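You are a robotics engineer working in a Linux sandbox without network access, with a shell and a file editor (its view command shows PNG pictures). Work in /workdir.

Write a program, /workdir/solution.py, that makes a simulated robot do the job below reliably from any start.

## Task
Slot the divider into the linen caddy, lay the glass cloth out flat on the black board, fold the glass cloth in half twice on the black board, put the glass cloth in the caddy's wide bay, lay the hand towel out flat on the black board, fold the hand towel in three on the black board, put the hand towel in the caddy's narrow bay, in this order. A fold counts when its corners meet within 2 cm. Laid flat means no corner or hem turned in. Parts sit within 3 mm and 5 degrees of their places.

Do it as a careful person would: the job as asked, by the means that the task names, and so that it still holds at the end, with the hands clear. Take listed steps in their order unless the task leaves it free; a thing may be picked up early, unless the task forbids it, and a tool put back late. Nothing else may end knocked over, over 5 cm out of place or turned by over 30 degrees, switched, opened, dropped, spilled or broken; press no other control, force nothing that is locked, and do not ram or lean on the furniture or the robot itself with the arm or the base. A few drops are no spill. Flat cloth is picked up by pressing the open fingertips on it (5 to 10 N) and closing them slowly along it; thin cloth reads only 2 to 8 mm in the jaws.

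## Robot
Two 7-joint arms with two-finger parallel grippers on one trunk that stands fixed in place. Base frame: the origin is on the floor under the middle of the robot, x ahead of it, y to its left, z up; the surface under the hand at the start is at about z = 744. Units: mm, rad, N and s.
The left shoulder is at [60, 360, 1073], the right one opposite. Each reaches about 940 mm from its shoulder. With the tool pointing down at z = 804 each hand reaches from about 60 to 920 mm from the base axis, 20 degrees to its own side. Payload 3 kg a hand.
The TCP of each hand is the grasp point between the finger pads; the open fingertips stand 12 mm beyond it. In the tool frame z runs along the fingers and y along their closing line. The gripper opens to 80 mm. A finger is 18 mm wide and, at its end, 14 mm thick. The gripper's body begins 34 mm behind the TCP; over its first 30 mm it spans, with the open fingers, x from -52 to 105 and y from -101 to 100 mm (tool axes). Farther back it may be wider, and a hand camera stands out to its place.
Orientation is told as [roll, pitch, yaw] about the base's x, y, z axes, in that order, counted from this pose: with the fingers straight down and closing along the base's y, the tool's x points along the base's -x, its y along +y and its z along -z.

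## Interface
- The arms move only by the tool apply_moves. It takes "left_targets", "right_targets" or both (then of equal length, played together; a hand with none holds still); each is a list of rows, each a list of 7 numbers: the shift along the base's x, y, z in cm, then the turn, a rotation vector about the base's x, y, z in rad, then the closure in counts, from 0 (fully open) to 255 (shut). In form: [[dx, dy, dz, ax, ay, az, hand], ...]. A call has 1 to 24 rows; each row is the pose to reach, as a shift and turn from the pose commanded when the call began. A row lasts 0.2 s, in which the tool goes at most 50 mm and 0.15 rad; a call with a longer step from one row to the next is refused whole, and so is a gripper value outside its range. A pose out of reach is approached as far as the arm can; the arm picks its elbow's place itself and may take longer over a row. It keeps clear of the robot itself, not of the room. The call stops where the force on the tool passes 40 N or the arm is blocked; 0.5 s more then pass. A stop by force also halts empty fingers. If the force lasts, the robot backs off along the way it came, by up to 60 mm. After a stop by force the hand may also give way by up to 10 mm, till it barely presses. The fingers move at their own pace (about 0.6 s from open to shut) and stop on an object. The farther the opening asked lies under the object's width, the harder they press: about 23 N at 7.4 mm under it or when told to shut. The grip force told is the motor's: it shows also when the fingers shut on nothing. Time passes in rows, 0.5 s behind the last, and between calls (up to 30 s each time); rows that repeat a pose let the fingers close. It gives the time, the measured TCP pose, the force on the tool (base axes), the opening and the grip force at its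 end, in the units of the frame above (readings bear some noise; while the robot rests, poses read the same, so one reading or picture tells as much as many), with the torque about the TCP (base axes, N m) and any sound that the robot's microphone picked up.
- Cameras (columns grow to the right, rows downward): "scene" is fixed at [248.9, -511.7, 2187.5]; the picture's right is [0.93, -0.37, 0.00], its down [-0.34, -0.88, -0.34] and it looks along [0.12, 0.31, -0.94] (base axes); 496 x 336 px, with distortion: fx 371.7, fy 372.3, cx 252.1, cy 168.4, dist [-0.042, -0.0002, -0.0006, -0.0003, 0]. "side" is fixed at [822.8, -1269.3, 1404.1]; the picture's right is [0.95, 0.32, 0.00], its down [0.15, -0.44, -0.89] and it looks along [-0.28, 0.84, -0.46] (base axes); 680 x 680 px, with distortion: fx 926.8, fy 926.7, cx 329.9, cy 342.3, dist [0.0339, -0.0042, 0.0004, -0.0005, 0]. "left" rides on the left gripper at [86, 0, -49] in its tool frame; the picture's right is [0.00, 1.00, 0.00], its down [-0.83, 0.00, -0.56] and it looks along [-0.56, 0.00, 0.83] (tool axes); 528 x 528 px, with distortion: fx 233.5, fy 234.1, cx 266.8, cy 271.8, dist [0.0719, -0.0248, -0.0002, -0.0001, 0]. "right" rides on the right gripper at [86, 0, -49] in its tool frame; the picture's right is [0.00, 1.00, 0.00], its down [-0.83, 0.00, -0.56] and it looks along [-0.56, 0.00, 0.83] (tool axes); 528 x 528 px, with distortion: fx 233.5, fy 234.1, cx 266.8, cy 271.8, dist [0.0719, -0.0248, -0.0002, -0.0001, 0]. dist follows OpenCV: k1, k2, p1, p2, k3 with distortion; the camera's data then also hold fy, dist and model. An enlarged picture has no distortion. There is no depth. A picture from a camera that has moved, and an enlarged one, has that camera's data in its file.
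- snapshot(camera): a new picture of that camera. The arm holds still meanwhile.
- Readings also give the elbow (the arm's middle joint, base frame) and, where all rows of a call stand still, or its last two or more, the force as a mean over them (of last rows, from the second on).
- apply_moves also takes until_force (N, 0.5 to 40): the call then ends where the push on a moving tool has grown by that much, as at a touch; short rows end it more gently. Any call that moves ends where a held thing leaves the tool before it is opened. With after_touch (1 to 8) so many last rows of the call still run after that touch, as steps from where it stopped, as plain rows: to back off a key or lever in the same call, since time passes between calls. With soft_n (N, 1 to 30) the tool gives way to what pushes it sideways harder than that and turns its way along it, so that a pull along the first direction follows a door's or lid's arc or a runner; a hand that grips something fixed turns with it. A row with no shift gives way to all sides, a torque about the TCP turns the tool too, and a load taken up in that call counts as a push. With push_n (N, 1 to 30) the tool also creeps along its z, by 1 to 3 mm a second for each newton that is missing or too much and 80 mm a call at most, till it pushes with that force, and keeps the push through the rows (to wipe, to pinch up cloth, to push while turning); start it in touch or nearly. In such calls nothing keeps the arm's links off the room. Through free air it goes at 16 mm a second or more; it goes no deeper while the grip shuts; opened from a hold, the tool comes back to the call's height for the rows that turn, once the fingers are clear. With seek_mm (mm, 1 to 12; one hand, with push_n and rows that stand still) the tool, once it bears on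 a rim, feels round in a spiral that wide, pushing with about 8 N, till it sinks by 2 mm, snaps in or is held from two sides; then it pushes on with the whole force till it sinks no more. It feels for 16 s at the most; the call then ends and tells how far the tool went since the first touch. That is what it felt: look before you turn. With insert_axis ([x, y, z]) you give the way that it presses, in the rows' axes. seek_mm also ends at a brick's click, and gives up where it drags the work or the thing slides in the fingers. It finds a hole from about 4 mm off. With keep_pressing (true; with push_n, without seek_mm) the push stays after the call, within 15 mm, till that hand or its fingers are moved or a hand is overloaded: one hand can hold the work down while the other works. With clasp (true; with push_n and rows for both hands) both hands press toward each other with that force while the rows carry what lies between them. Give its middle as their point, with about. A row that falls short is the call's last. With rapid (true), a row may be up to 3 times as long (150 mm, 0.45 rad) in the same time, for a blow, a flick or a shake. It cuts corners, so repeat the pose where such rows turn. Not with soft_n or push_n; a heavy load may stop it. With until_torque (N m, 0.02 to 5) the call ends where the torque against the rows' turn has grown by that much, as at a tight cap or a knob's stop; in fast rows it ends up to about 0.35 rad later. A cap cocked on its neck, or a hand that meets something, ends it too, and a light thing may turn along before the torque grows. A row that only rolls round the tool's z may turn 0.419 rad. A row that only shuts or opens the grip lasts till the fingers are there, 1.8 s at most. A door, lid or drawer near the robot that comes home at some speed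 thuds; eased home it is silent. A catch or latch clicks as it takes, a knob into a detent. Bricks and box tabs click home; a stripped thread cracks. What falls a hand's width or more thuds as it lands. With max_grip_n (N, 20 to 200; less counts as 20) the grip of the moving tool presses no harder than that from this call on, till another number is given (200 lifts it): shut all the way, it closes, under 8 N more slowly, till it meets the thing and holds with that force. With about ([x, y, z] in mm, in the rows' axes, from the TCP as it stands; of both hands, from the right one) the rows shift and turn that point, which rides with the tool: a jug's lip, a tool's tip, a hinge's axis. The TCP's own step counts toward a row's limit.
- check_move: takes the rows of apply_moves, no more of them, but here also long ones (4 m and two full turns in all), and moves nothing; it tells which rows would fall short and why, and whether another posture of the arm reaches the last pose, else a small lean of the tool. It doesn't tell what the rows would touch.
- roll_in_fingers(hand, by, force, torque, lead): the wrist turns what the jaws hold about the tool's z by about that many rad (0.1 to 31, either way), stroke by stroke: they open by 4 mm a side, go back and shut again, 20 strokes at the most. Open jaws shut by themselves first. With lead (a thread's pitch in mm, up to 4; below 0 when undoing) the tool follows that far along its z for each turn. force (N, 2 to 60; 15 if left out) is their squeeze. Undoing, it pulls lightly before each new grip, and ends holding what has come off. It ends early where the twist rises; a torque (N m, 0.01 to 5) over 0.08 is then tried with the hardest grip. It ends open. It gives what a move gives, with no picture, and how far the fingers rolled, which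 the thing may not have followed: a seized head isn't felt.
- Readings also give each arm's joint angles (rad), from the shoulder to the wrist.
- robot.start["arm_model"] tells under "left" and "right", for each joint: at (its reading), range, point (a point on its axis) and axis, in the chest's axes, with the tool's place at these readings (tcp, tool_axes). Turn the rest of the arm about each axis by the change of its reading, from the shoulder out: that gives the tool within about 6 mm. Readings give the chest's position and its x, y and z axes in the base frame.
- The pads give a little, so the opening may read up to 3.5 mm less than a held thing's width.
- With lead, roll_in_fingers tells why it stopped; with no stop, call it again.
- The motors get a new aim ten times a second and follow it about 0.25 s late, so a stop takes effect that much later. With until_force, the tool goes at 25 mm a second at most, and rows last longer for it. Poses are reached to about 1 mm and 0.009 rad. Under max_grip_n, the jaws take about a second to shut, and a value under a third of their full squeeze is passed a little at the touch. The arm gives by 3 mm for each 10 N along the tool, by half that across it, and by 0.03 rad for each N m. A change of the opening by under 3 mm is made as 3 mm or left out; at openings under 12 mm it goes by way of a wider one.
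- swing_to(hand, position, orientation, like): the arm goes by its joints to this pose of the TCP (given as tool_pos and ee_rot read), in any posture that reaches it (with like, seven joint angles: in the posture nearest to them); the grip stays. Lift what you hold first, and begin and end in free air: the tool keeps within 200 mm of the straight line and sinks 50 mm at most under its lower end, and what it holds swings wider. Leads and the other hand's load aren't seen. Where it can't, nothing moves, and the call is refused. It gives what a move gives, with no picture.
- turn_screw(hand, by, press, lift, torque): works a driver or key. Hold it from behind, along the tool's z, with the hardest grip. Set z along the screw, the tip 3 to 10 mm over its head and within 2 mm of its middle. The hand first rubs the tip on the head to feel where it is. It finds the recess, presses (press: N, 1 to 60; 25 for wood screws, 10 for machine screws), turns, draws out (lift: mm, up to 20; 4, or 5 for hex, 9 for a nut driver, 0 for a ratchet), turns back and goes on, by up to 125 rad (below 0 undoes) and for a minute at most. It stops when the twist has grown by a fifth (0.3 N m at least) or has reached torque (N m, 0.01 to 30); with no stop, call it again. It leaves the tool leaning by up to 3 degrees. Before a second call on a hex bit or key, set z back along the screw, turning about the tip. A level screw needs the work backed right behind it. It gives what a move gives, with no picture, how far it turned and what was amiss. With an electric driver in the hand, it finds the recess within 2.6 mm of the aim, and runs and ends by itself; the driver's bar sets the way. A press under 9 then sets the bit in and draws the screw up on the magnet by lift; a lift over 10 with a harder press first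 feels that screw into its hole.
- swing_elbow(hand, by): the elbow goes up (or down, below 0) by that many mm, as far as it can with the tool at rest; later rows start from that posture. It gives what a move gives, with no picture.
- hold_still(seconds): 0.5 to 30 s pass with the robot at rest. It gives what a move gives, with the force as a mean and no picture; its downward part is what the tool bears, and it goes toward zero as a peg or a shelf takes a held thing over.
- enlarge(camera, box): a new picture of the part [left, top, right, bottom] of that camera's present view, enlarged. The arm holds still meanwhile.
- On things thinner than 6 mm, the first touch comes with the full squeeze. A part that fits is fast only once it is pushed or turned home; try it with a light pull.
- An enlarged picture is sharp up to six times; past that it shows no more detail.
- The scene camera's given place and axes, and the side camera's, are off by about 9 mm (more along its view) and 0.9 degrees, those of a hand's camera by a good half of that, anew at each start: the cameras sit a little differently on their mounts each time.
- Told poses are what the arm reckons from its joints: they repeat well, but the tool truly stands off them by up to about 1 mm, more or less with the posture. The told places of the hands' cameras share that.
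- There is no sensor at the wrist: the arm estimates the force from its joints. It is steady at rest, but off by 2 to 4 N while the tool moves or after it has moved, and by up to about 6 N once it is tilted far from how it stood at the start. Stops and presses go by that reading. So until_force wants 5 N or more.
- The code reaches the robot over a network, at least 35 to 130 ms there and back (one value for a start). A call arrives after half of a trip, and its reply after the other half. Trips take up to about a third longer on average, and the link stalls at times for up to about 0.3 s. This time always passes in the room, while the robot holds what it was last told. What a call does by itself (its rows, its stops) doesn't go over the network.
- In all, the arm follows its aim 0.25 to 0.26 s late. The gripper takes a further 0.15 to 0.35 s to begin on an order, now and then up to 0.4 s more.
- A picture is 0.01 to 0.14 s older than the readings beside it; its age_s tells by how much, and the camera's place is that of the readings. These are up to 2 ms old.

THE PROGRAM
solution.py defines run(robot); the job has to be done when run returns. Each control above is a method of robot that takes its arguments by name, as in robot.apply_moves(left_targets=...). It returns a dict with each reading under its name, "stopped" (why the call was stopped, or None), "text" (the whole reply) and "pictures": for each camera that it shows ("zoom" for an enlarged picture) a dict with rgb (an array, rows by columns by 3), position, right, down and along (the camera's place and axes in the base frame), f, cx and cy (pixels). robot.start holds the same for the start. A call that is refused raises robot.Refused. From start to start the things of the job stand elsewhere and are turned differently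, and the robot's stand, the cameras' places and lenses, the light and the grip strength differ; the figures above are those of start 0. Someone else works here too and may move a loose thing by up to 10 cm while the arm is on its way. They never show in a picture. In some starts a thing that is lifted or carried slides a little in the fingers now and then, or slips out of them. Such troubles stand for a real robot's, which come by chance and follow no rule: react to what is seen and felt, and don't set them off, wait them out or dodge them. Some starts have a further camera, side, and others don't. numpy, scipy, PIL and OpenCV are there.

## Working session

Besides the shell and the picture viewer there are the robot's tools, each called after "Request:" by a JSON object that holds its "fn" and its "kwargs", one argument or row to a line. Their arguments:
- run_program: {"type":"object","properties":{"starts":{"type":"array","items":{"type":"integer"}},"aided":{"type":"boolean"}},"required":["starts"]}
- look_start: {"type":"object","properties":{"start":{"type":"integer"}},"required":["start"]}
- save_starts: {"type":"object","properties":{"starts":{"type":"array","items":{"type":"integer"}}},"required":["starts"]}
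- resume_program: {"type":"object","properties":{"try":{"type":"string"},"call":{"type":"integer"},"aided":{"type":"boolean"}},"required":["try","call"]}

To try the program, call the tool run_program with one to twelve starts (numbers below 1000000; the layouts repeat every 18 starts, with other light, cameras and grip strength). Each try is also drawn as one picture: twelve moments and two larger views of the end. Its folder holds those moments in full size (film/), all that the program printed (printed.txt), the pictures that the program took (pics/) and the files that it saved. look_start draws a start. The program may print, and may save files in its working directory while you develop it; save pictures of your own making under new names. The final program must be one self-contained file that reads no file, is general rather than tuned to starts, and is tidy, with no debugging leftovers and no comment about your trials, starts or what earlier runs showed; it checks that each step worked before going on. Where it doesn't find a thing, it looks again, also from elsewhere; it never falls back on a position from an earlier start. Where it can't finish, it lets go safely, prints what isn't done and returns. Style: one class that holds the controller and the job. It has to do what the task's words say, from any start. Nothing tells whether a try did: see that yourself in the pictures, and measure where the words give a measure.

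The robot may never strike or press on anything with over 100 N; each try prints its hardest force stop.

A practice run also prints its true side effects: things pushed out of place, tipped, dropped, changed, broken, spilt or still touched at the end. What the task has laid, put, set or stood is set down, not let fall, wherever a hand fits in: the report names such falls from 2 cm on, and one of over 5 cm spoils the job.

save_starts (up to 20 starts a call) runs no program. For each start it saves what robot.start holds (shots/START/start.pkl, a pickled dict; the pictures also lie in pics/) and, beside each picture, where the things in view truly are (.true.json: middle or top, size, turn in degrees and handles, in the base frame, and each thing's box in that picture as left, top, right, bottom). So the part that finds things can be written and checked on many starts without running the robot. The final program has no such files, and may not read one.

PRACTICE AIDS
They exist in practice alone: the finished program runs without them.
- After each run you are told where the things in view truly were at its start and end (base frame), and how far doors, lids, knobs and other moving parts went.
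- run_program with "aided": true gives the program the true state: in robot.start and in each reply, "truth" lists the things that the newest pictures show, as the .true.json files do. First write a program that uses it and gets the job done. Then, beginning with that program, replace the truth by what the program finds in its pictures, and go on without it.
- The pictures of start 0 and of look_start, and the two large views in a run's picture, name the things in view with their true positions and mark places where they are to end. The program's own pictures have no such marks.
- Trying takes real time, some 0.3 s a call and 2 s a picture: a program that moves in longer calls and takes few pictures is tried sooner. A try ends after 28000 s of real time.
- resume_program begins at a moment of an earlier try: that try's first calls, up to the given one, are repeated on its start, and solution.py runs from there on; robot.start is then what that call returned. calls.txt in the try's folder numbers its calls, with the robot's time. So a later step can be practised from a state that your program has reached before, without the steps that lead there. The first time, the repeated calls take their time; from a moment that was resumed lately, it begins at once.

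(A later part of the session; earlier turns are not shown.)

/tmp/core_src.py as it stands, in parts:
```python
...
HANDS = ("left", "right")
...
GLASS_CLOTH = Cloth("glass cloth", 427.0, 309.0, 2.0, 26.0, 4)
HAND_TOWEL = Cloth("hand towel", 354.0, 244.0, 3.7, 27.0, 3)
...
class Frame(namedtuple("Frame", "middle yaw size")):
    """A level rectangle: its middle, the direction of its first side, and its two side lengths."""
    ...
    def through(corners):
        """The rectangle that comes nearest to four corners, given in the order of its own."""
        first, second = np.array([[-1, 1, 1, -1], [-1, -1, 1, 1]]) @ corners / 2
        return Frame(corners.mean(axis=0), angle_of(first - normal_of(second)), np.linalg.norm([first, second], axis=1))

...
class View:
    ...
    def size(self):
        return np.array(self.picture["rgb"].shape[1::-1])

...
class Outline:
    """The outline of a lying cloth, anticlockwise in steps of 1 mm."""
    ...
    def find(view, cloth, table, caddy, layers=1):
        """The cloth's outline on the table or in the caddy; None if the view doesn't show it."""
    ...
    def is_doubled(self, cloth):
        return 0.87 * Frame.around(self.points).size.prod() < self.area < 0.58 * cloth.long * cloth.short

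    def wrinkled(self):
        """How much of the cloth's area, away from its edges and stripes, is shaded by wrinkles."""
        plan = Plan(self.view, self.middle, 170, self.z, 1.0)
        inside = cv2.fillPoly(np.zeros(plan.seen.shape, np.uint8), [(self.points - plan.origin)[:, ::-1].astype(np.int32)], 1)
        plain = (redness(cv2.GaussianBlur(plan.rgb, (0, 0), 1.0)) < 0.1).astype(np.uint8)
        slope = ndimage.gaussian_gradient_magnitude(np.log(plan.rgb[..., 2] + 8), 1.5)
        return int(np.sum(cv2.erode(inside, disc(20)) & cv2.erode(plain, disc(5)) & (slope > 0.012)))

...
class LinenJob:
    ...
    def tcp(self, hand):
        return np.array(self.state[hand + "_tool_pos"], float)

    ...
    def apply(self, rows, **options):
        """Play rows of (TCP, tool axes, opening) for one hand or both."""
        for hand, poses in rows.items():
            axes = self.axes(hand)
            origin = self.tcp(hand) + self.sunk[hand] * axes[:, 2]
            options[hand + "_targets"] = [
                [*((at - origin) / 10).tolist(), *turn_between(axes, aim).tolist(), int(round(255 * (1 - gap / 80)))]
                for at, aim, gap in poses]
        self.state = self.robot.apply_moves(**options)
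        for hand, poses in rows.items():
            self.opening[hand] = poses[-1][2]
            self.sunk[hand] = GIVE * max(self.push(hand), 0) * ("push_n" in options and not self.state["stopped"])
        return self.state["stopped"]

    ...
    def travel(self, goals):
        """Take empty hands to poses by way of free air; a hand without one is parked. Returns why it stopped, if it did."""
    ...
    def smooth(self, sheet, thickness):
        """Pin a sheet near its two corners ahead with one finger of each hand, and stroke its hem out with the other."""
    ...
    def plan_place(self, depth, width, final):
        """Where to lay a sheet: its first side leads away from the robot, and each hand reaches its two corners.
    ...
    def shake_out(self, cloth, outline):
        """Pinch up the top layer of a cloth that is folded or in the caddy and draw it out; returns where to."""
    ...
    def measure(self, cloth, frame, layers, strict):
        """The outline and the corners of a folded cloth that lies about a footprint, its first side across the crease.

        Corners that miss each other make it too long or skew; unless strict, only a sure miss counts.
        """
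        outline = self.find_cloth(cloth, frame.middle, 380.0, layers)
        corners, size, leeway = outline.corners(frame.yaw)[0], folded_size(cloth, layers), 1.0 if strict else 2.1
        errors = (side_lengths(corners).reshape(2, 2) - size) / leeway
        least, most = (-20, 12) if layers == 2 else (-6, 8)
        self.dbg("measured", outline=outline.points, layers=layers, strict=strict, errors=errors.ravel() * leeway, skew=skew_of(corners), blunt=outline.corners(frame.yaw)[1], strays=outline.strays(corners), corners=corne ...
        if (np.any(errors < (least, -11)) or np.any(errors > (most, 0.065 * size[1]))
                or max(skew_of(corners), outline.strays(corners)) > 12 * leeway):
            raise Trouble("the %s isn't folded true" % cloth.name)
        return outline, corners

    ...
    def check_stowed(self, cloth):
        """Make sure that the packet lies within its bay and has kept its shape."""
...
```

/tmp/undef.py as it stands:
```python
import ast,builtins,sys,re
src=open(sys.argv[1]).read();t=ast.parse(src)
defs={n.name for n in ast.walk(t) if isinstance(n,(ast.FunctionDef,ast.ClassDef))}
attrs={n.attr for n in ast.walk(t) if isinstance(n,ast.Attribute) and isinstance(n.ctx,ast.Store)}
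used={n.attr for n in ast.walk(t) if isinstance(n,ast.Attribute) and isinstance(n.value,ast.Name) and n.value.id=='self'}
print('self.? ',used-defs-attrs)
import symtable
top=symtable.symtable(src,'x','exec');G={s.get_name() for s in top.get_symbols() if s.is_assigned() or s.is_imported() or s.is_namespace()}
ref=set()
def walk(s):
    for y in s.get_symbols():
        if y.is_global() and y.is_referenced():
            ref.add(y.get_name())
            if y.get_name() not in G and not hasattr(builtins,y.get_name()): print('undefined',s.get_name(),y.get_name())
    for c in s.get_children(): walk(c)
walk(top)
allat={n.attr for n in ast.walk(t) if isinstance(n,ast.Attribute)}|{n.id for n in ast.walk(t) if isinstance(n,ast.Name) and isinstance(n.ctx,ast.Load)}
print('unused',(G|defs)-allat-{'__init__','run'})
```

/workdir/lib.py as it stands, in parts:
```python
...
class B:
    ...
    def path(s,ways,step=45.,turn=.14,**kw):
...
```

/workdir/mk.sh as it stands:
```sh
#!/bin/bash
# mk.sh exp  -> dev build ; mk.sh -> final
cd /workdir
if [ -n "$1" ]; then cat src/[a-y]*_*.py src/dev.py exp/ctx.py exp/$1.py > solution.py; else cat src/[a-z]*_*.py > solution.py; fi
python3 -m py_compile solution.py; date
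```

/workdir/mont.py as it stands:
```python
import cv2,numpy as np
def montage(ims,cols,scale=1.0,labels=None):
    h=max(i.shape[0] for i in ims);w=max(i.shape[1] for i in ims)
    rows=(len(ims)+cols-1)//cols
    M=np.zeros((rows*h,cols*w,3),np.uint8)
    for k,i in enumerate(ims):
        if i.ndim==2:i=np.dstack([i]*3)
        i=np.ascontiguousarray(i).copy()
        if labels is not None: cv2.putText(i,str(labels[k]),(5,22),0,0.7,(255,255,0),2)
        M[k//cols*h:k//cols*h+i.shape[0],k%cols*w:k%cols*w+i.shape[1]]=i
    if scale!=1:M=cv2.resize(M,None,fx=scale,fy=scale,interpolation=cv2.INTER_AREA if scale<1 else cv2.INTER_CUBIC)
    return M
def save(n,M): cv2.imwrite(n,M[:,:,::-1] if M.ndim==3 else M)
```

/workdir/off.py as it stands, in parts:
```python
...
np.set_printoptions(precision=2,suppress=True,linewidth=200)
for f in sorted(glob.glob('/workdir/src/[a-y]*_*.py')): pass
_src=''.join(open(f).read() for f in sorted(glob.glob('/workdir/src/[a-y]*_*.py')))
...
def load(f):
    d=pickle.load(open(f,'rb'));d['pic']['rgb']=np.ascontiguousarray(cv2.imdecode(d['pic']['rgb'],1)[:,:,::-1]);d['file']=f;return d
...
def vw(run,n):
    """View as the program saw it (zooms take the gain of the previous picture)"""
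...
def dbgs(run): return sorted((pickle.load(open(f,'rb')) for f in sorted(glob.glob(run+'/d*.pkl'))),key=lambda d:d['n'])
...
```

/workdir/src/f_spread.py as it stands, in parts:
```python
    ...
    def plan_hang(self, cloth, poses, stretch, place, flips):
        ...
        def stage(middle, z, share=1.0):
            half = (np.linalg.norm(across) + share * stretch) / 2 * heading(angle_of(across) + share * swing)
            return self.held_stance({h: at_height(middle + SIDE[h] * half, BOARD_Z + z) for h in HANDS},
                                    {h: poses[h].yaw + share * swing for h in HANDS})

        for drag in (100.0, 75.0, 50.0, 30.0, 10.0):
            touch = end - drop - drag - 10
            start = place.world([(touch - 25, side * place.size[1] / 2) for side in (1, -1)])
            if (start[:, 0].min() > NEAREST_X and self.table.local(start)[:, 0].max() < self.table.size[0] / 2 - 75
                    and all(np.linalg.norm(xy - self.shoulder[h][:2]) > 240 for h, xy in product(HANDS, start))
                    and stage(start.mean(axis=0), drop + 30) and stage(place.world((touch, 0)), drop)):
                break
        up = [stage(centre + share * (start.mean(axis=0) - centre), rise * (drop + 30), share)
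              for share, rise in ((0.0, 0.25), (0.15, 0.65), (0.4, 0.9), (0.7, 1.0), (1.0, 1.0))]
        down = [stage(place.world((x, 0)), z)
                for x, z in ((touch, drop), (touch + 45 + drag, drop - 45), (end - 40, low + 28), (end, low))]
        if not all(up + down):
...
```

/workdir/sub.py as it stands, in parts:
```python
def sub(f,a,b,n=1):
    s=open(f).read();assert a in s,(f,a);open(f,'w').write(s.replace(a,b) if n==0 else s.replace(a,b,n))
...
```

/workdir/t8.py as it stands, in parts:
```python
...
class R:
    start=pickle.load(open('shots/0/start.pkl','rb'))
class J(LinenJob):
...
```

```bash
cd /workdir && cat > /tmp/p.py <<'E'
import sys;sys.path.insert(0,'/workdir')
from sub import *
sub('src/f_spread.py','self.table.size[0] / 2 - 75','self.table.size[0] / 2 - 88')
E
python3 /tmp/p.py; grep -n "def job" -A14 t8.py; cat src/b2_cloth.py src/d_look.py
```

```text
9:def job(c):
10-    j=J(R());j.board=Frame(np.array(c,float),0.,np.array([520.,440]));j.caddy=Frame(j.board.world((-95,-433)),0.,CADDY_SIZE);j.table=Frame(j.board.world((55,-58)),0.,np.array([690.,1400]));j.slot=23.;return j
11-BOARDS=[(525,28),(675,-22),(625,-272),(525,-222),(575,-22),(625,28),(575,-322),(525,-72),(525,-372),(625,-222),(525,-272)]
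12-if __name__=='__main__':
13-  for c in BOARDS:
14-    j=job(c)
15-    for cl in(GLASS_CLOTH,HAND_TOWEL):
16-        t=time.time();j.out=[];pl=j.plan_place(cl.long,cl.short,True);p=j.plan_first_fold(cl,pl.corners())
17-        print(c,cl.name[0],pl.middle-c,'%.2f'%pl.yaw,*j.out,'%.1fs'%(time.time()-t))

def prism_mask(view, frame, low, high):
    """The pixels that a box with this footprint covers."""
    rim = np.vstack([points for _, _, points, _ in frame_sides(frame, 15.0, 0.0)])
    pixels = np.vstack([view.pixels(rim, z) for z in (low, high)])
    hull = cv2.convexHull(np.clip(pixels, -20000, 20000).round().astype(np.int32))
    return cv2.fillConvexPoly(np.zeros(view.size[::-1], np.uint8), hull, 1) > 0


def cloth_likeness(rgb, cloth):
    """For each pixel, above 0 where it has the cloth's colours; the table's green is taken to read 100."""
    red, green, blue = np.moveaxis(rgb, -1, 0)
    if cloth is HAND_TOWEL:
        return (blue - np.maximum(red, green)) / (blue + 12) - 0.2
    scarlet = (red - green - 2 * np.abs(green - blue)) / (red + 12)
    pale = np.minimum((red + green) / 200 - 0.92, 3 * (0.24 - np.ptp(rgb, axis=-1) / (rgb.max(axis=-1) + 1)))
    pale = np.minimum(pale, 3 * (0.12 - greenness(rgb)))
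    return np.maximum(np.maximum(scarlet - 0.25, pale), np.minimum(red / 100 - 0.9, scarlet))


def cloth_shade(rgb, cloth):
    """A shade that drops sharply from the cloth to the board, in light and in shadow."""
    if cloth is HAND_TOWEL:
        return 1.5 * cloth_likeness(rgb, cloth)
    return np.log(rgb[..., 0] + 8) + 0.6 * np.maximum(redness(rgb) - 0.1, 0)


def hem_seen(view, cloth, board, expected, outward, lines, reach=90.0):
    """How far beyond a point the cloth's outermost edge lies, on those of some lines beside it that show one."""
    ticks = np.arange(-reach, reach + 1)
    grid = expected[:2] + ticks[:, None, None] * outward + lines
    colours = cv2.blur(view.colours(grid, expected[2]), (3, 2))
    seen = view.shows(grid, expected[2]) & (board.outside(grid) < 18)
    shade = cloth_shade(colours, cloth)
    inner, outer = np.minimum(shade[2:-6], shade[:-8]), np.maximum(shade[6:-2], shade[8:])
    edges = (inner > np.maximum(outer + 0.17, 0)) & seen[:-8] & seen[8:] & seen[len(seen) // 2] & ~is_green(colours[:-8])
    return [ticks[np.flatnonzero(line)[-1] + 2] for line in edges.T if line.any()]


def corner_seen(view, cloth, board, expected, ways):
    """How far a corner of the cloth lies from a point, in the two directions that lead out of the cloth; nan if unseen."""
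    def edge(outward, along, lines):
        found = hem_seen(view, cloth, board, expected, outward, np.outer(lines, along))
        return np.median(found) if len(found) > 5 else np.nan

    ahead = edge(*ways, np.arange(-50.0, 0.0))
    return np.array([ahead, np.nan if np.isnan(ahead) else edge(*ways[::-1], ahead + np.arange(-20.0, -4.0))])


def trace_edge(view, start, end, z, slack):
    """Follow the plainest edge that leads from within slack of one place to within slack of another.

    Returns its points, 3 mm apart, and for each whether an edge shows there.
    """
    along = unit(end - start)
    runs, offsets = np.arange(0, np.linalg.norm(end - start)), np.arange(-45.0, 46.0)
    grid = start + runs[:, None, None] * along + offsets[:, None] * normal_of(along)
    slope = np.abs(ndimage.gaussian_filter(np.log(view.colours(grid, z)[..., 2] + 8), (2.0, 1.0), order=(0, 1)))[::3]
    cost = -np.minimum(slope / 0.03, 1) - 0.3 * np.minimum(slope / 0.2, 1)
    cost[[0, -1]] += 1000 * (np.abs(offsets) > slack)
    total, steps = cost[0], []
    for row in cost[1:]:
        options = np.stack([np.r_[np.inf, total[:-1]] + 0.12, total, np.r_[total[1:], np.inf] + 0.12])
        steps.append(options.argmin(axis=0) - 1)
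        total = options.min(axis=0) + row
    path = [int(np.argmin(total))]
    for step in steps[::-1]:
        path.append(path[-1] + step[path[-1]])
    cells = np.arange(len(path)), path[::-1]
    return grid[::3][cells], slope[cells] > 0.018


class Outline:
    """The outline of a lying cloth, anticlockwise in steps of 1 mm."""

    def __init__(self, view, pixels, z, whole):
        points = view.on_level(pixels, z)
        area = cv2.contourArea(points.astype(np.float32), oriented=True)
        loop = np.vstack([points, points[:1]])[::1 if area > 0 else -1]
        run = np.concatenate([[0], np.cumsum(np.linalg.norm(np.diff(loop, axis=0), axis=1))])
        self.points = np.stack([np.interp(np.arange(0, run[-1]), run, loop[:, k]) for k in (0, 1)], -1)
        self.view, self.z, self.area, self.whole = view, z, abs(area), whole
        moments = cv2.moments(self.points.astype(np.float32))
        self.middle = np.array([moments["m10"], moments["m01"]]) / moments["m00"]

    @staticmethod
    def find(view, cloth, table, caddy, layers=1):
        """The cloth's outline on the table or in the caddy; None if the view doesn't show it."""
        rgb = cv2.GaussianBlur(view.rgb, (0, 0), 0.7)
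        likeness = cloth_likeness(rgb, cloth)
        if cloth is GLASS_CLOTH:
            shaded = np.minimum(rgb[..., 1] / 100 - 0.5, 3 * (0.18 - np.ptp(rgb, axis=-1) / (rgb.max(axis=-1) + 1)))
            likeness = np.where(prism_mask(view, caddy.grown(-24), RIM_Z, RIM_Z), np.maximum(likeness, shaded),
                                likeness - 0.18 * prism_mask(view, caddy.grown(10), TABLE_Z, RIM_Z))
        allowed = prism_mask(view, table.grown(-10), TABLE_Z, TABLE_Z)
        height, width = allowed.shape
        last_row = min(view.centre[1] + view.last_row * view.focal[1], height)
        allowed[int(last_row):] = False
        likeness = cv2.resize(np.where(allowed, likeness, -0.3).astype(np.float32), None, fx=2, fy=2)
        mask = largest(opened(ndimage.binary_fill_holes(closed(opened(likeness > 0, 1), 3)), 2))
        if mask.sum() < 300:
            return None
        contour = max(cv2.findContours(mask.astype(np.uint8), cv2.RETR_EXTERNAL, cv2.CHAIN_APPROX_NONE)[0], key=len)
        pixels = ndimage.gaussian_filter1d(contour[:, 0] / 2 - 0.25, 1.5, axis=0, mode="wrap")
        whole = bool(np.all((pixels > 2) & (pixels < (width - 3, last_row - 3))))
        outline = Outline(view, pixels, BOARD_Z + 0.85 * loft(cloth, layers), whole)
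        return outline if outline.area > 5000 else None

    def is_oblong(self, cloth):
        return self.area > 0.74 * cloth.long * cloth.short

    def is_doubled(self, cloth):
        return 0.87 * Frame.around(self.points).size.prod() < self.area < 0.58 * cloth.long * cloth.short

    def wrinkled(self):
        """How much of the cloth's area, away from its edges and stripes, is shaded by wrinkles."""
        plan = Plan(self.view, self.middle, 170, self.z, 1.0)
        inside = cv2.fillPoly(np.zeros(plan.seen.shape, np.uint8), [(self.points - plan.origin)[:, ::-1].astype(np.int32)], 1)
        plain = (redness(cv2.GaussianBlur(plan.rgb, (0, 0), 1.0)) < 0.1).astype(np.uint8)
        slope = ndimage.gaussian_gradient_magnitude(np.log(plan.rgb[..., 2] + 8), 1.5)
        return int(np.sum(cv2.erode(inside, disc(20)) & cv2.erode(plain, disc(5)) & (slope > 0.012)))

    def edges_shown(self, view, cloth):
        """For each point of the outline that is in another view, whether the cloth ends near it there too."""
        along = np.roll(self.points, -8, axis=0) - np.roll(self.points, 8, axis=0)
        grid = self.points[:, None] + np.array([[0.7], [-0.7]]) * normal_of(along.T).T[:, None]
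        colours = cv2.blur(view.colours(grid, self.z), (1, 9))
        inner, outer = cloth_shade(colours, cloth).T
        return ((inner > outer + 0.17) & ~is_green(colours[:, 0]))[view.shows(grid, self.z).all(axis=1)]

    def edge(self, index, way, length):
        """The line that fits the outline on one side of a point: a point, its direction, the worst misfit."""
        part = self.points[(index + way * np.arange(length // 5, length)) % len(self.points)]
        middle = part.mean(axis=0)
        along = np.linalg.svd(part - middle, full_matrices=False)[2][0]
        along = along * np.sign(along @ (part[-1] - part[0]))
        return middle, along, float(np.abs((part - middle) @ normal_of(along)).max())

    def wedge(self, index, length):
        """The wedge of two lines at a point: its apex, directions, angle and how far the outline falls short of it."""
        (first, one, rough_one), (second, two, rough_two) = self.edge(index, -1, length), self.edge(index, 1, length)
        angle = float(np.arccos(np.clip(one @ two, -1, 1)))
        if not 0.7 < angle < 2.3:
            return self.points[index], (one, two), angle, np.inf
        apex = first + one * np.linalg.solve(np.array([one, -two]).T, second - first)[0]
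        return apex, (one, two), angle, max(np.linalg.norm(self.points - apex, axis=1).min(), 1.5 * rough_one, 1.5 * rough_two)

    def tips(self, oblong):
        """The outline's points; an open corner is square, between straight hems, and but in an oblong outline sharp."""
        def bend(span):
            back, ahead = self.points - np.roll(self.points, span, 0), np.roll(self.points, -span, 0) - self.points
            return wrap(np.arctan2(*ahead.T[::-1]) - np.arctan2(*back.T[::-1]))

        sharp = bend(6) + bend(14) + bend(30)
        tips = []
        for index in np.flatnonzero((sharp == ndimage.maximum_filter1d(sharp, 51, mode="wrap")) & (sharp > 1.8)):
            apex, edges, angle, blunt = self.wedge(index, 28)
            wide = [unit(self.points[(index + way * 50) % len(self.points)] - self.points[index]) for way in (-1, 1)]
            spread = float(np.arccos(np.clip(wide[0] @ wide[1], -1, 1)))
            square = float(np.exp(-((angle - np.pi / 2) / 0.3) ** 2 - ((spread - np.pi / 2) / 0.3) ** 2
                                  - (max(blunt - 1.8, 0) / 1.5) ** 2))
            tips.append(Tip(apex, edges, spread, square) if square > 0.4 else Tip(self.points[index], wide, spread, square))
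            apex, edges, angle, blunt = self.wedge(index, 90)
            if oblong and square <= 0.4 and blunt < 18 and abs(angle - np.pi / 2) < 0.4:
                tips[-1] = Tip(apex, edges, angle, 0.8 - blunt / 50, max(np.linalg.norm(self.points - apex, axis=1).min() - 3, 0))
        return tips

    def span(self, xy, way, reach=60):
        """From where to where the cloth extends along a line through a point in it, over a finger's width."""
        offsets = self.points - xy
        along = (offsets @ way)[(np.abs(offsets @ normal_of(way)) < 10) & (np.abs(offsets @ way) < reach)]
        if (along < 0).sum() < 16 or (along > 0).sum() < 16:
            return -reach, reach
        return along.min(), along.max()

    def corners(self, yaw):
        """The four corners of a roughly oblong cloth, in the order of a Frame's, and how blunt the worst is."""
        frame = Frame.around(self.points, yaw)
        corners, worst = [], 0.0
        for way in Frame(np.zeros(2), frame.yaw, np.ones(2)).corners():
            index = int(np.argmax(self.points @ way))
            apex = self.wedge(index, 55)[0]
            blunt = np.linalg.norm(self.points - apex, axis=1).min()
            corners.append(apex if blunt < 25 else self.points[index])
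            worst = max(worst, blunt)
        return np.array(corners), float(worst)

    def strays(self, corners):
        """How far the outline strays from the straight lines between corners."""
        ring = corners.astype(np.float32)
        return max(abs(cv2.pointPolygonTest(ring, (float(x), float(y)), True)) for x, y in self.points[::4])


def side_lengths(corners):
    return np.linalg.norm(np.roll(corners, -1, axis=0) - corners, axis=1)


def skew_of(corners):
    """By how much the two diagonals differ."""
    return float(np.ptp(np.linalg.norm(corners[:2] - corners[2:], axis=1)))

    # ------------------------------------------------------------------ looking

    def picture(self, camera):
        """A new view, its colours scaled so that the board is neutral and the table's green reads 100."""
        view = View(self.robot.snapshot(camera=camera)["pictures"][camera], self.mount.get(camera), self.tint.get(camera, 1.0))
        if self.tint:
            rgb = view.rgb
            top = is_green(cv2.blur(rgb, (5, 5))) & prism_mask(view, self.table, TABLE_Z, TABLE_Z)
            if top.sum() > 200:
                view.gain = view.gain * 100 / np.percentile(rgb[top][:, 1], 60)
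        return view

    def enlarged(self, camera, view, points, z, margin):
        """A closer view of the part of a view that holds these points."""
        pixels = np.vstack([view.pixels(points + margin * heading(a), z) for a in np.arange(8) * np.pi / 4])
        box = np.concatenate([np.clip(pixels.min(axis=0), 0, view.size), np.clip(pixels.max(axis=0), 0, view.size)])
        reply = self.robot.enlarge(camera=camera, box=[int(v) for v in box])
        return View(reply["pictures"]["zoom"], self.mount.get(camera), view.gain)

    def view_pose(self, hand, target, height, twists=(0.0, 0.5, -0.5)):
        """A pose from which a hand's camera looks down on a place, and how far it has to stand off."""
        bearing = self.bearing(hand, target)
        for back in (0, -40, 40, -80, 80, -120, 120, -160, 160, 200, 240, 280, 320, 360, 400, 450, 500, 600):
            for tilt in (0.35, 0.2, 0.05):
                for yaw in bearing - SIDE[hand] * np.array(twists):
                    eye = target - heading(yaw) * height * np.tan(0.37 - tilt) - heading(bearing) * back
                    aside = back * np.cos(yaw - bearing) / height
                    pose = self.camera_pose(hand, at_height(eye, BOARD_Z + height), yaw, tilt - 0.8 * np.arctan(aside))
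                    if self.reaches(hand, pose):
                        return pose, float(np.linalg.norm(eye - target))
        raise Trouble("no view of a place from the %s hand" % hand)

    def look(self, hand, target, height, twists=(0.0, 0.5, -0.5)):
        self.travel({hand: self.view_pose(hand, target, height, twists)[0]})
        return self.picture(hand)

    def overview(self):
        self.travel({})
        return self.picture("scene")

    def find_workplace(self):
        """Find table, board and caddy, and true up the hand cameras on the board's edges."""
        scene = self.overview()
        self.table, rough, self.caddy = survey(scene)
        for hand, place in (("right", (550, -350)), ("right", (550, -650)), ("left", (550, 100))):
            if rough is None or self.caddy is None:
                table, board, caddy = survey(self.look(hand, np.array(place), 560))
                self.table, rough, self.caddy = self.table or table, rough or board, self.caddy or caddy
        if rough is None or self.caddy is None:
            raise Trouble("the board or the caddy isn't seen")
        shots = [(hand, self.robot.start["pictures"][hand]) for hand in HANDS]
        for hand, offset, height, twist in (("left", (0, 0), 430, 0.0), ("left", (-170, 170), 230, 1.2),
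                                            ("left", (60, 190), 260, -1.0), ("right", (0, 0), 430, 0.0),
                                            ("right", (-170, 130), 220, 1.4), ("right", (170, -170), 220, 2.4),
                                            ("right", (170, -170), 220, -1.2)):
            shots.append((hand, self.look(hand, rough.world(offset), height, (twist,)).picture))
        self.tint = {hand: tint_of([View(p, self.mount[hand]) for h, p in shots if h == hand], rough) for hand in HANDS}
        self.tint["scene"] = tint_of([scene], rough)
        self.board, self.mount, misfit = calibrate(shots, rough, self.mount, self.tint)
        self.log("calibrated", self.board, misfit, self.tint)
        if misfit > 1:
            raise Trouble("the board's edges aren't seen clearly")
        shift = self.board.corners()[2] - rough.corners()[2]
        self.table = self.table._replace(middle=self.table.middle + shift, yaw=self.board.yaw)
        self.caddy = self.squared(self.caddy._replace(middle=self.caddy.middle + shift))

    @staticmethod
    def squared(caddy):
        """A rough footprint of the caddy with its true size, the first side along the slot."""
        return caddy.facing(caddy.yaw + np.pi / 2 * np.argmin(caddy.size))._replace(size=CADDY_SIZE)

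    def level(self, xy, margin=0.0):
        """The height of what lies under the highest of some points."""
        return BOARD_Z if np.min(self.board.outside(xy)) < margin else TABLE_Z

    def hand_for(self, xy):
        return min(HANDS, key=lambda hand: np.linalg.norm(xy - self.shoulder[hand][:2]))

    def above(self, hand, frame, z, yaw=None):
        """The pose over a thing's middle with the jaws across its first side, as near to a yaw as can be."""
        yaw = self.bearing(hand, frame.middle) - 0.5 * SIDE[hand] if yaw is None else yaw
        at = at_height(frame.middle, z)
        return Pose(at, min(self.yaws(hand, at, frame.yaw), key=lambda y: abs(y - yaw)), 80.0, self.lean_for(hand, at))

    def look_along(self, hand, frame):
        """A view from over a thing's first axis that shows both its ends."""
        pose = self.above(hand, frame, RIM_Z + 270)
        at = pose.at - at_height(50 * heading(pose.yaw), 0.0)
        self.travel({hand: pose._replace(at=at, lean=self.lean_for(hand, at))})
        return self.picture(hand)

    def find_caddy(self):
        """Measure the caddy from straight above; returns the view."""
        for attempt in range(5):
            view = self.look_along(self.hand_for(self.caddy.middle), self.caddy)
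            caddy, support = fit_box(view, self.caddy, (110.0, 40.0, 10.0, 4.0), CADDY_LOOKS)
            self.log("caddy", caddy, support.tolist())
            moved = np.linalg.norm(caddy.middle - self.caddy.middle)
            if support.max(axis=1).min() >= 10:
                self.caddy = caddy
                if moved < 25 and (support.min() >= 6 or attempt > 1):
                    return view
            else:
                self.caddy = self.squared(survey(self.overview())[2] or self.caddy)
        raise Trouble("the caddy isn't seen clearly")

    def find_cloth(self, cloth, near=None, height=470.0, layers=1):
        """The cloth's outline, seen from above by a hand; it is sought near a place first, then everywhere."""
        places = [near, None] + [self.table.world((x, y)) for y in (450, 0, -450) for x in (-120, 120)]
        for place in places[near is None:]:
            if place is None:
                rough = Outline.find(self.overview(), cloth, self.table, self.caddy)
                if rough is None:
                    continue
                place = rough.middle
            for rise in (0.0, 50.0, 90.0):
                hand = min(HANDS, key=lambda h: self.view_pose(h, place, height + rise)[1]
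                           + 0.05 * np.linalg.norm(place - self.shoulder[h][:2]))
                view = self.look(hand, place, height + rise)
                outline = Outline.find(view, cloth, self.table, self.caddy, layers)
                other = Outline.find(view, HAND_TOWEL, self.table, self.caddy) if cloth is GLASS_CLOTH else None
                if other and (other.whole or self.heap is None):
                    self.heap = Frame.around(other.points)
                if outline is None:
                    break
                place = Frame.around(outline.points).middle
                if outline.whole:
                    close = self.enlarged(hand, view, outline.points, BOARD_Z, 25.0)
                    return Outline.find(close, cloth, self.table, self.caddy, layers) or outline
        raise Trouble("the %s isn't seen" % cloth.name)
```

```bash
cd /workdir && cat > t21.py <<'E'
from off import *
import copy
class Mock:
    class Refused(Exception):pass
    def __init__(s):
        s.start=pickle.load(open(sorted(glob.glob('shots/0/start.pkl'))[0],'rb'));s.st={k:v for k,v in s.start.items()};s.st['stopped']=None;s.st['text']='';s.n=0
    def apply_moves(s,**k):
        st=dict(s.st);s.n+=1
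        for h in HANDS:
            r=k.get(h+'_targets')
            if r:
                assert len(r)<=24
                a=np.array([[0]*7]+r);lim=3 if k.get('rapid') else 1
                assert np.linalg.norm(np.diff(a[:,:3],axis=0),axis=1).max()<=5*lim,a
                st[h+'_tool_pos']=np.array(st[h+'_tool_pos'])+10*a[-1,:3]
                st[h+'_ee_rot']=(Rotation.from_rotvec(a[-1,3:6])*Rotation.from_euler('xyz',st[h+'_ee_rot'])).as_euler('xyz')
                st[h+'_width']=max(80*(1-a[-1,6]/255),4);st[h+'_force']=[0,0,7.5*('push_n' in k)]
                st['time_s']+=.2*len(r)/len([x for x in k if 'targets' in x])
        s.st=st;return st
    def swing_to(s,**k): return s.st
class J(LinenJob):
    def log(s,*a): pass
    def dbg(s,t,**k): print('dbg',t,{a:b for a,b in k.items() if a not in('outline','corners')})
    def untwist(s):pass
    def picture(s,c): return s.v
def job(run,n):
    v,d=vw(run,n);j=J(Mock());e=d['extra']
    for k in('board','caddy','table'): setattr(j,k,Frame(*e[k]))
    j.slot=e['slot'];j.v=v;return j,v
for run in sorted(glob.glob('runs/101_*'))[:7]:
    D=dbgs(run)
    for d in [x for x in D if x['tag']=='measured'][:4:3]+[x for x in D if x['tag']=='stowed'][:1]:
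        j,v=job(run,d['n']);cl=GLASS_CLOTH if 'glass' in d['truth']['name'] else HAND_TOWEL;L=d.get('layers',cl.layers)
        o=Outline.find(v,cl,j.table,j.caddy,L);print(run,d['tag'],L,o.is_doubled(cl),o.wrinkled())
        j.find_cloth=lambda *a:o
        if d['tag']=='measured':
            try: j.measure(cl,Frame.through(np.array(d['corners'])),L,True)
            except Trouble as t: print(t)
        else:
            j.find_caddy=lambda:0;j.look_along=lambda *a:v
            try: j.check_stowed(cl)
            except Trouble as t: print(t)
        t=time.time();print('shake',j.shake_out(cl,o),j.robot.n,'%.1fs'%(time.time()-t))
    pl=j.plan_place(427,309,True);j.travel({});n=j.robot.n;j.smooth(pl,2.);print('smooth',j.robot.n-n,j.tcp('left'),j.tcp('right'),pl)
E
python3 t21.py 2>&1 | cut -c1-260
```

```text
runs/101_start100 measured 2 True 1231
dbg measured {'layers': 2, 'strict': True, 'errors': array([  2.54, -17.9 , -33.38, -15.69]), 'skew': 5.75439312837716, 'blunt': 4.027522598585966, 'strays': 16.76045280681551}
the glass cloth isn't folded true
shake [563.6  -32.45] 9 0.0s
runs/101_start100 measured 4 False 4626
dbg measured {'layers': 4, 'strict': True, 'errors': array([-51.71,   2.97, -18.81,  -4.55]), 'skew': 20.033567698360798, 'blunt': 3.089009608189428, 'strays': 62.73758946933065}
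the glass cloth isn't folded true
shake [563.6  -32.45] 9 0.1s
smooth 5 [712.69  74.61 882.51] [ 726.24 -190.05  882.51] Frame(middle=array([528.64, -67.49]), yaw=np.float64(0.051145912469840515), size=array([427, 309]))
runs/101_start101 measured 2 True 130
dbg measured {'layers': 2, 'strict': True, 'errors': array([ 6.33,  2.86,  7.21, 16.2 ]), 'skew': 0.8504992764359258, 'blunt': 9.27561513852353, 'strays': 9.633956638814938}
shake [ 624.54 -110.73] 9 0.1s
runs/101_start101 stowed 4 True 142
dbg stowed {'over': np.float64(-9.165700039147666), 'wrinkled': 142, 'area': np.float64(0.9893685036589366)}
shake [ 624.54 -110.73] 10 0.1s
smooth 0 [ 352.68  632.56 1080.  ] [ 352.68 -632.76 1080.  ] Frame(middle=array([ 609.74, -245.76]), yaw=np.float64(0.10145563959335949), size=array([427, 309]))
runs/101_start102 measured 2 True 188
dbg measured {'layers': 2, 'strict': True, 'errors': array([ 2.66,  3.  ,  6.4 , 13.82]), 'skew': 2.427083673301752, 'blunt': 4.716435116804824, 'strays': 4.97716911542462}
shake [613.85  17.71] 9 0.0s
runs/101_start102 measured 4 True 258
dbg measured {'layers': 4, 'strict': True, 'errors': array([-3.47,  6.97, -1.14, -1.56]), 'skew': 1.7934165954284254, 'blunt': 3.8679801237761122, 'strays': 4.665751008692179}
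shake [613.85  17.71] 9 0.0s
runs/101_start102 stowed 4 True 63
dbg stowed {'over': np.float64(-3.5659073842312807), 'wrinkled': 63, 'area': np.float64(0.9867574423679883)}
shake [613.85  17.71] 9 0.1s
smooth 5 [758.07 119.57 882.51] [ 771.28 -145.1   882.51] Frame(middle=array([573.84, -22.29]), yaw=np.float64(0.049858426687330724), size=array([427, 309]))
smooth 5 [758.07 119.57 882.51] [ 771.28 -145.1   882.51] Frame(middle=array([573.84, -22.29]), yaw=np.float64(0.049858426687330724), size=array([427, 309]))
runs/101_start104 measured 2 True 161
dbg measured {'layers': 2, 'strict': True, 'errors': array([ 5.33,  2.7 ,  6.62, 17.51]), 'skew': 7.097241612083224, 'blunt': 7.186707223663348, 'strays': 8.86787549965528}
shake [ 565.48 -332.83] 9 0.0s
runs/101_start104 measured 2 True 304
dbg measured {'layers': 2, 'strict': True, 'errors': array([  7.29, -23.37,   5.04,  -2.12]), 'skew': 5.25141078357268, 'blunt': 6.8687127894608135, 'strays': 26.317247947843764}
the glass cloth isn't folded true
shake [ 565.48 -332.83] 9 0.0s
runs/101_start104 stowed 4 True 1092
dbg stowed {'over': np.float64(0.9189511843034524), 'wrinkled': 1092, 'area': np.float64(0.9810242564473219)}
shake [ 565.48 -332.83] 9 0.0s
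smooth 5 [ 689.07 -195.36  883.73] [ 729.32 -460.14  882.51] Frame(middle=array([ 520.51, -357.87]), yaw=np.float64(0.1508706028249723), size=array([427, 309]))
runs/101_start105 measured 2 True 216
dbg measured {'layers': 2, 'strict': True, 'errors': array([ 5.36, -4.56,  4.73, 18.32]), 'skew': 5.72709429694072, 'blunt': 1.6643947418393257, 'strays': 11.472433285049902}
shake [623.85 -61.65] 9 0.1s
smooth 5 [787.95 -47.57 883.5 ] [ 801.19 -314.51  882.51] Frame(middle=array([ 603.79, -191.64]), yaw=np.float64(0.049562964643831225), size=array([427, 309]))
runs/101_start106 measured 2 True 709
dbg measured {'layers': 2, 'strict': True, 'errors': array([-0.25,  5.23,  3.9 , 11.4 ]), 'skew': 4.9427050564886486, 'blunt': 3.9971236007572917, 'strays': 5.1712101788515445}
shake [ 586.22 -231.77] 9 0.0s
runs/101_start106 measured 2 False 2257
dbg measured {'layers': 2, 'strict': True, 'errors': array([-4.68,  4.16, -4.34,  9.98]), 'skew': 0.7155105345921697, 'blunt': 2.4836616940280094, 'strays': 2.735280104522615}
shake [ 526.18 -151.8 ] 9 0.0s
runs/101_start106 stowed 4 False 690
dbg stowed {'over': np.float64(-6.841714853210135), 'wrinkled': 690, 'area': np.float64(0.9867945542223198)}
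shake [ 586.22 -231.77] 9 0.1s
smooth 5 [ 690.28 -102.16  882.51] [ 730.01 -364.16  882.51] Frame(middle=array([ 521.23, -261.8 ]), yaw=np.float64(0.15047473163790645), size=array([427, 309]))
```

```bash
cd /workdir && ./mk.sh e21 && python3 /tmp/undef.py solution.py && cp -r src src_b102
```

```text
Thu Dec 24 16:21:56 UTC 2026
self.?  {'goals', 'yaw', 'at', '_replace', 'closing'}
unused {'restore', 'json', '__getattr__', 'jaws', 'VAR'}
```

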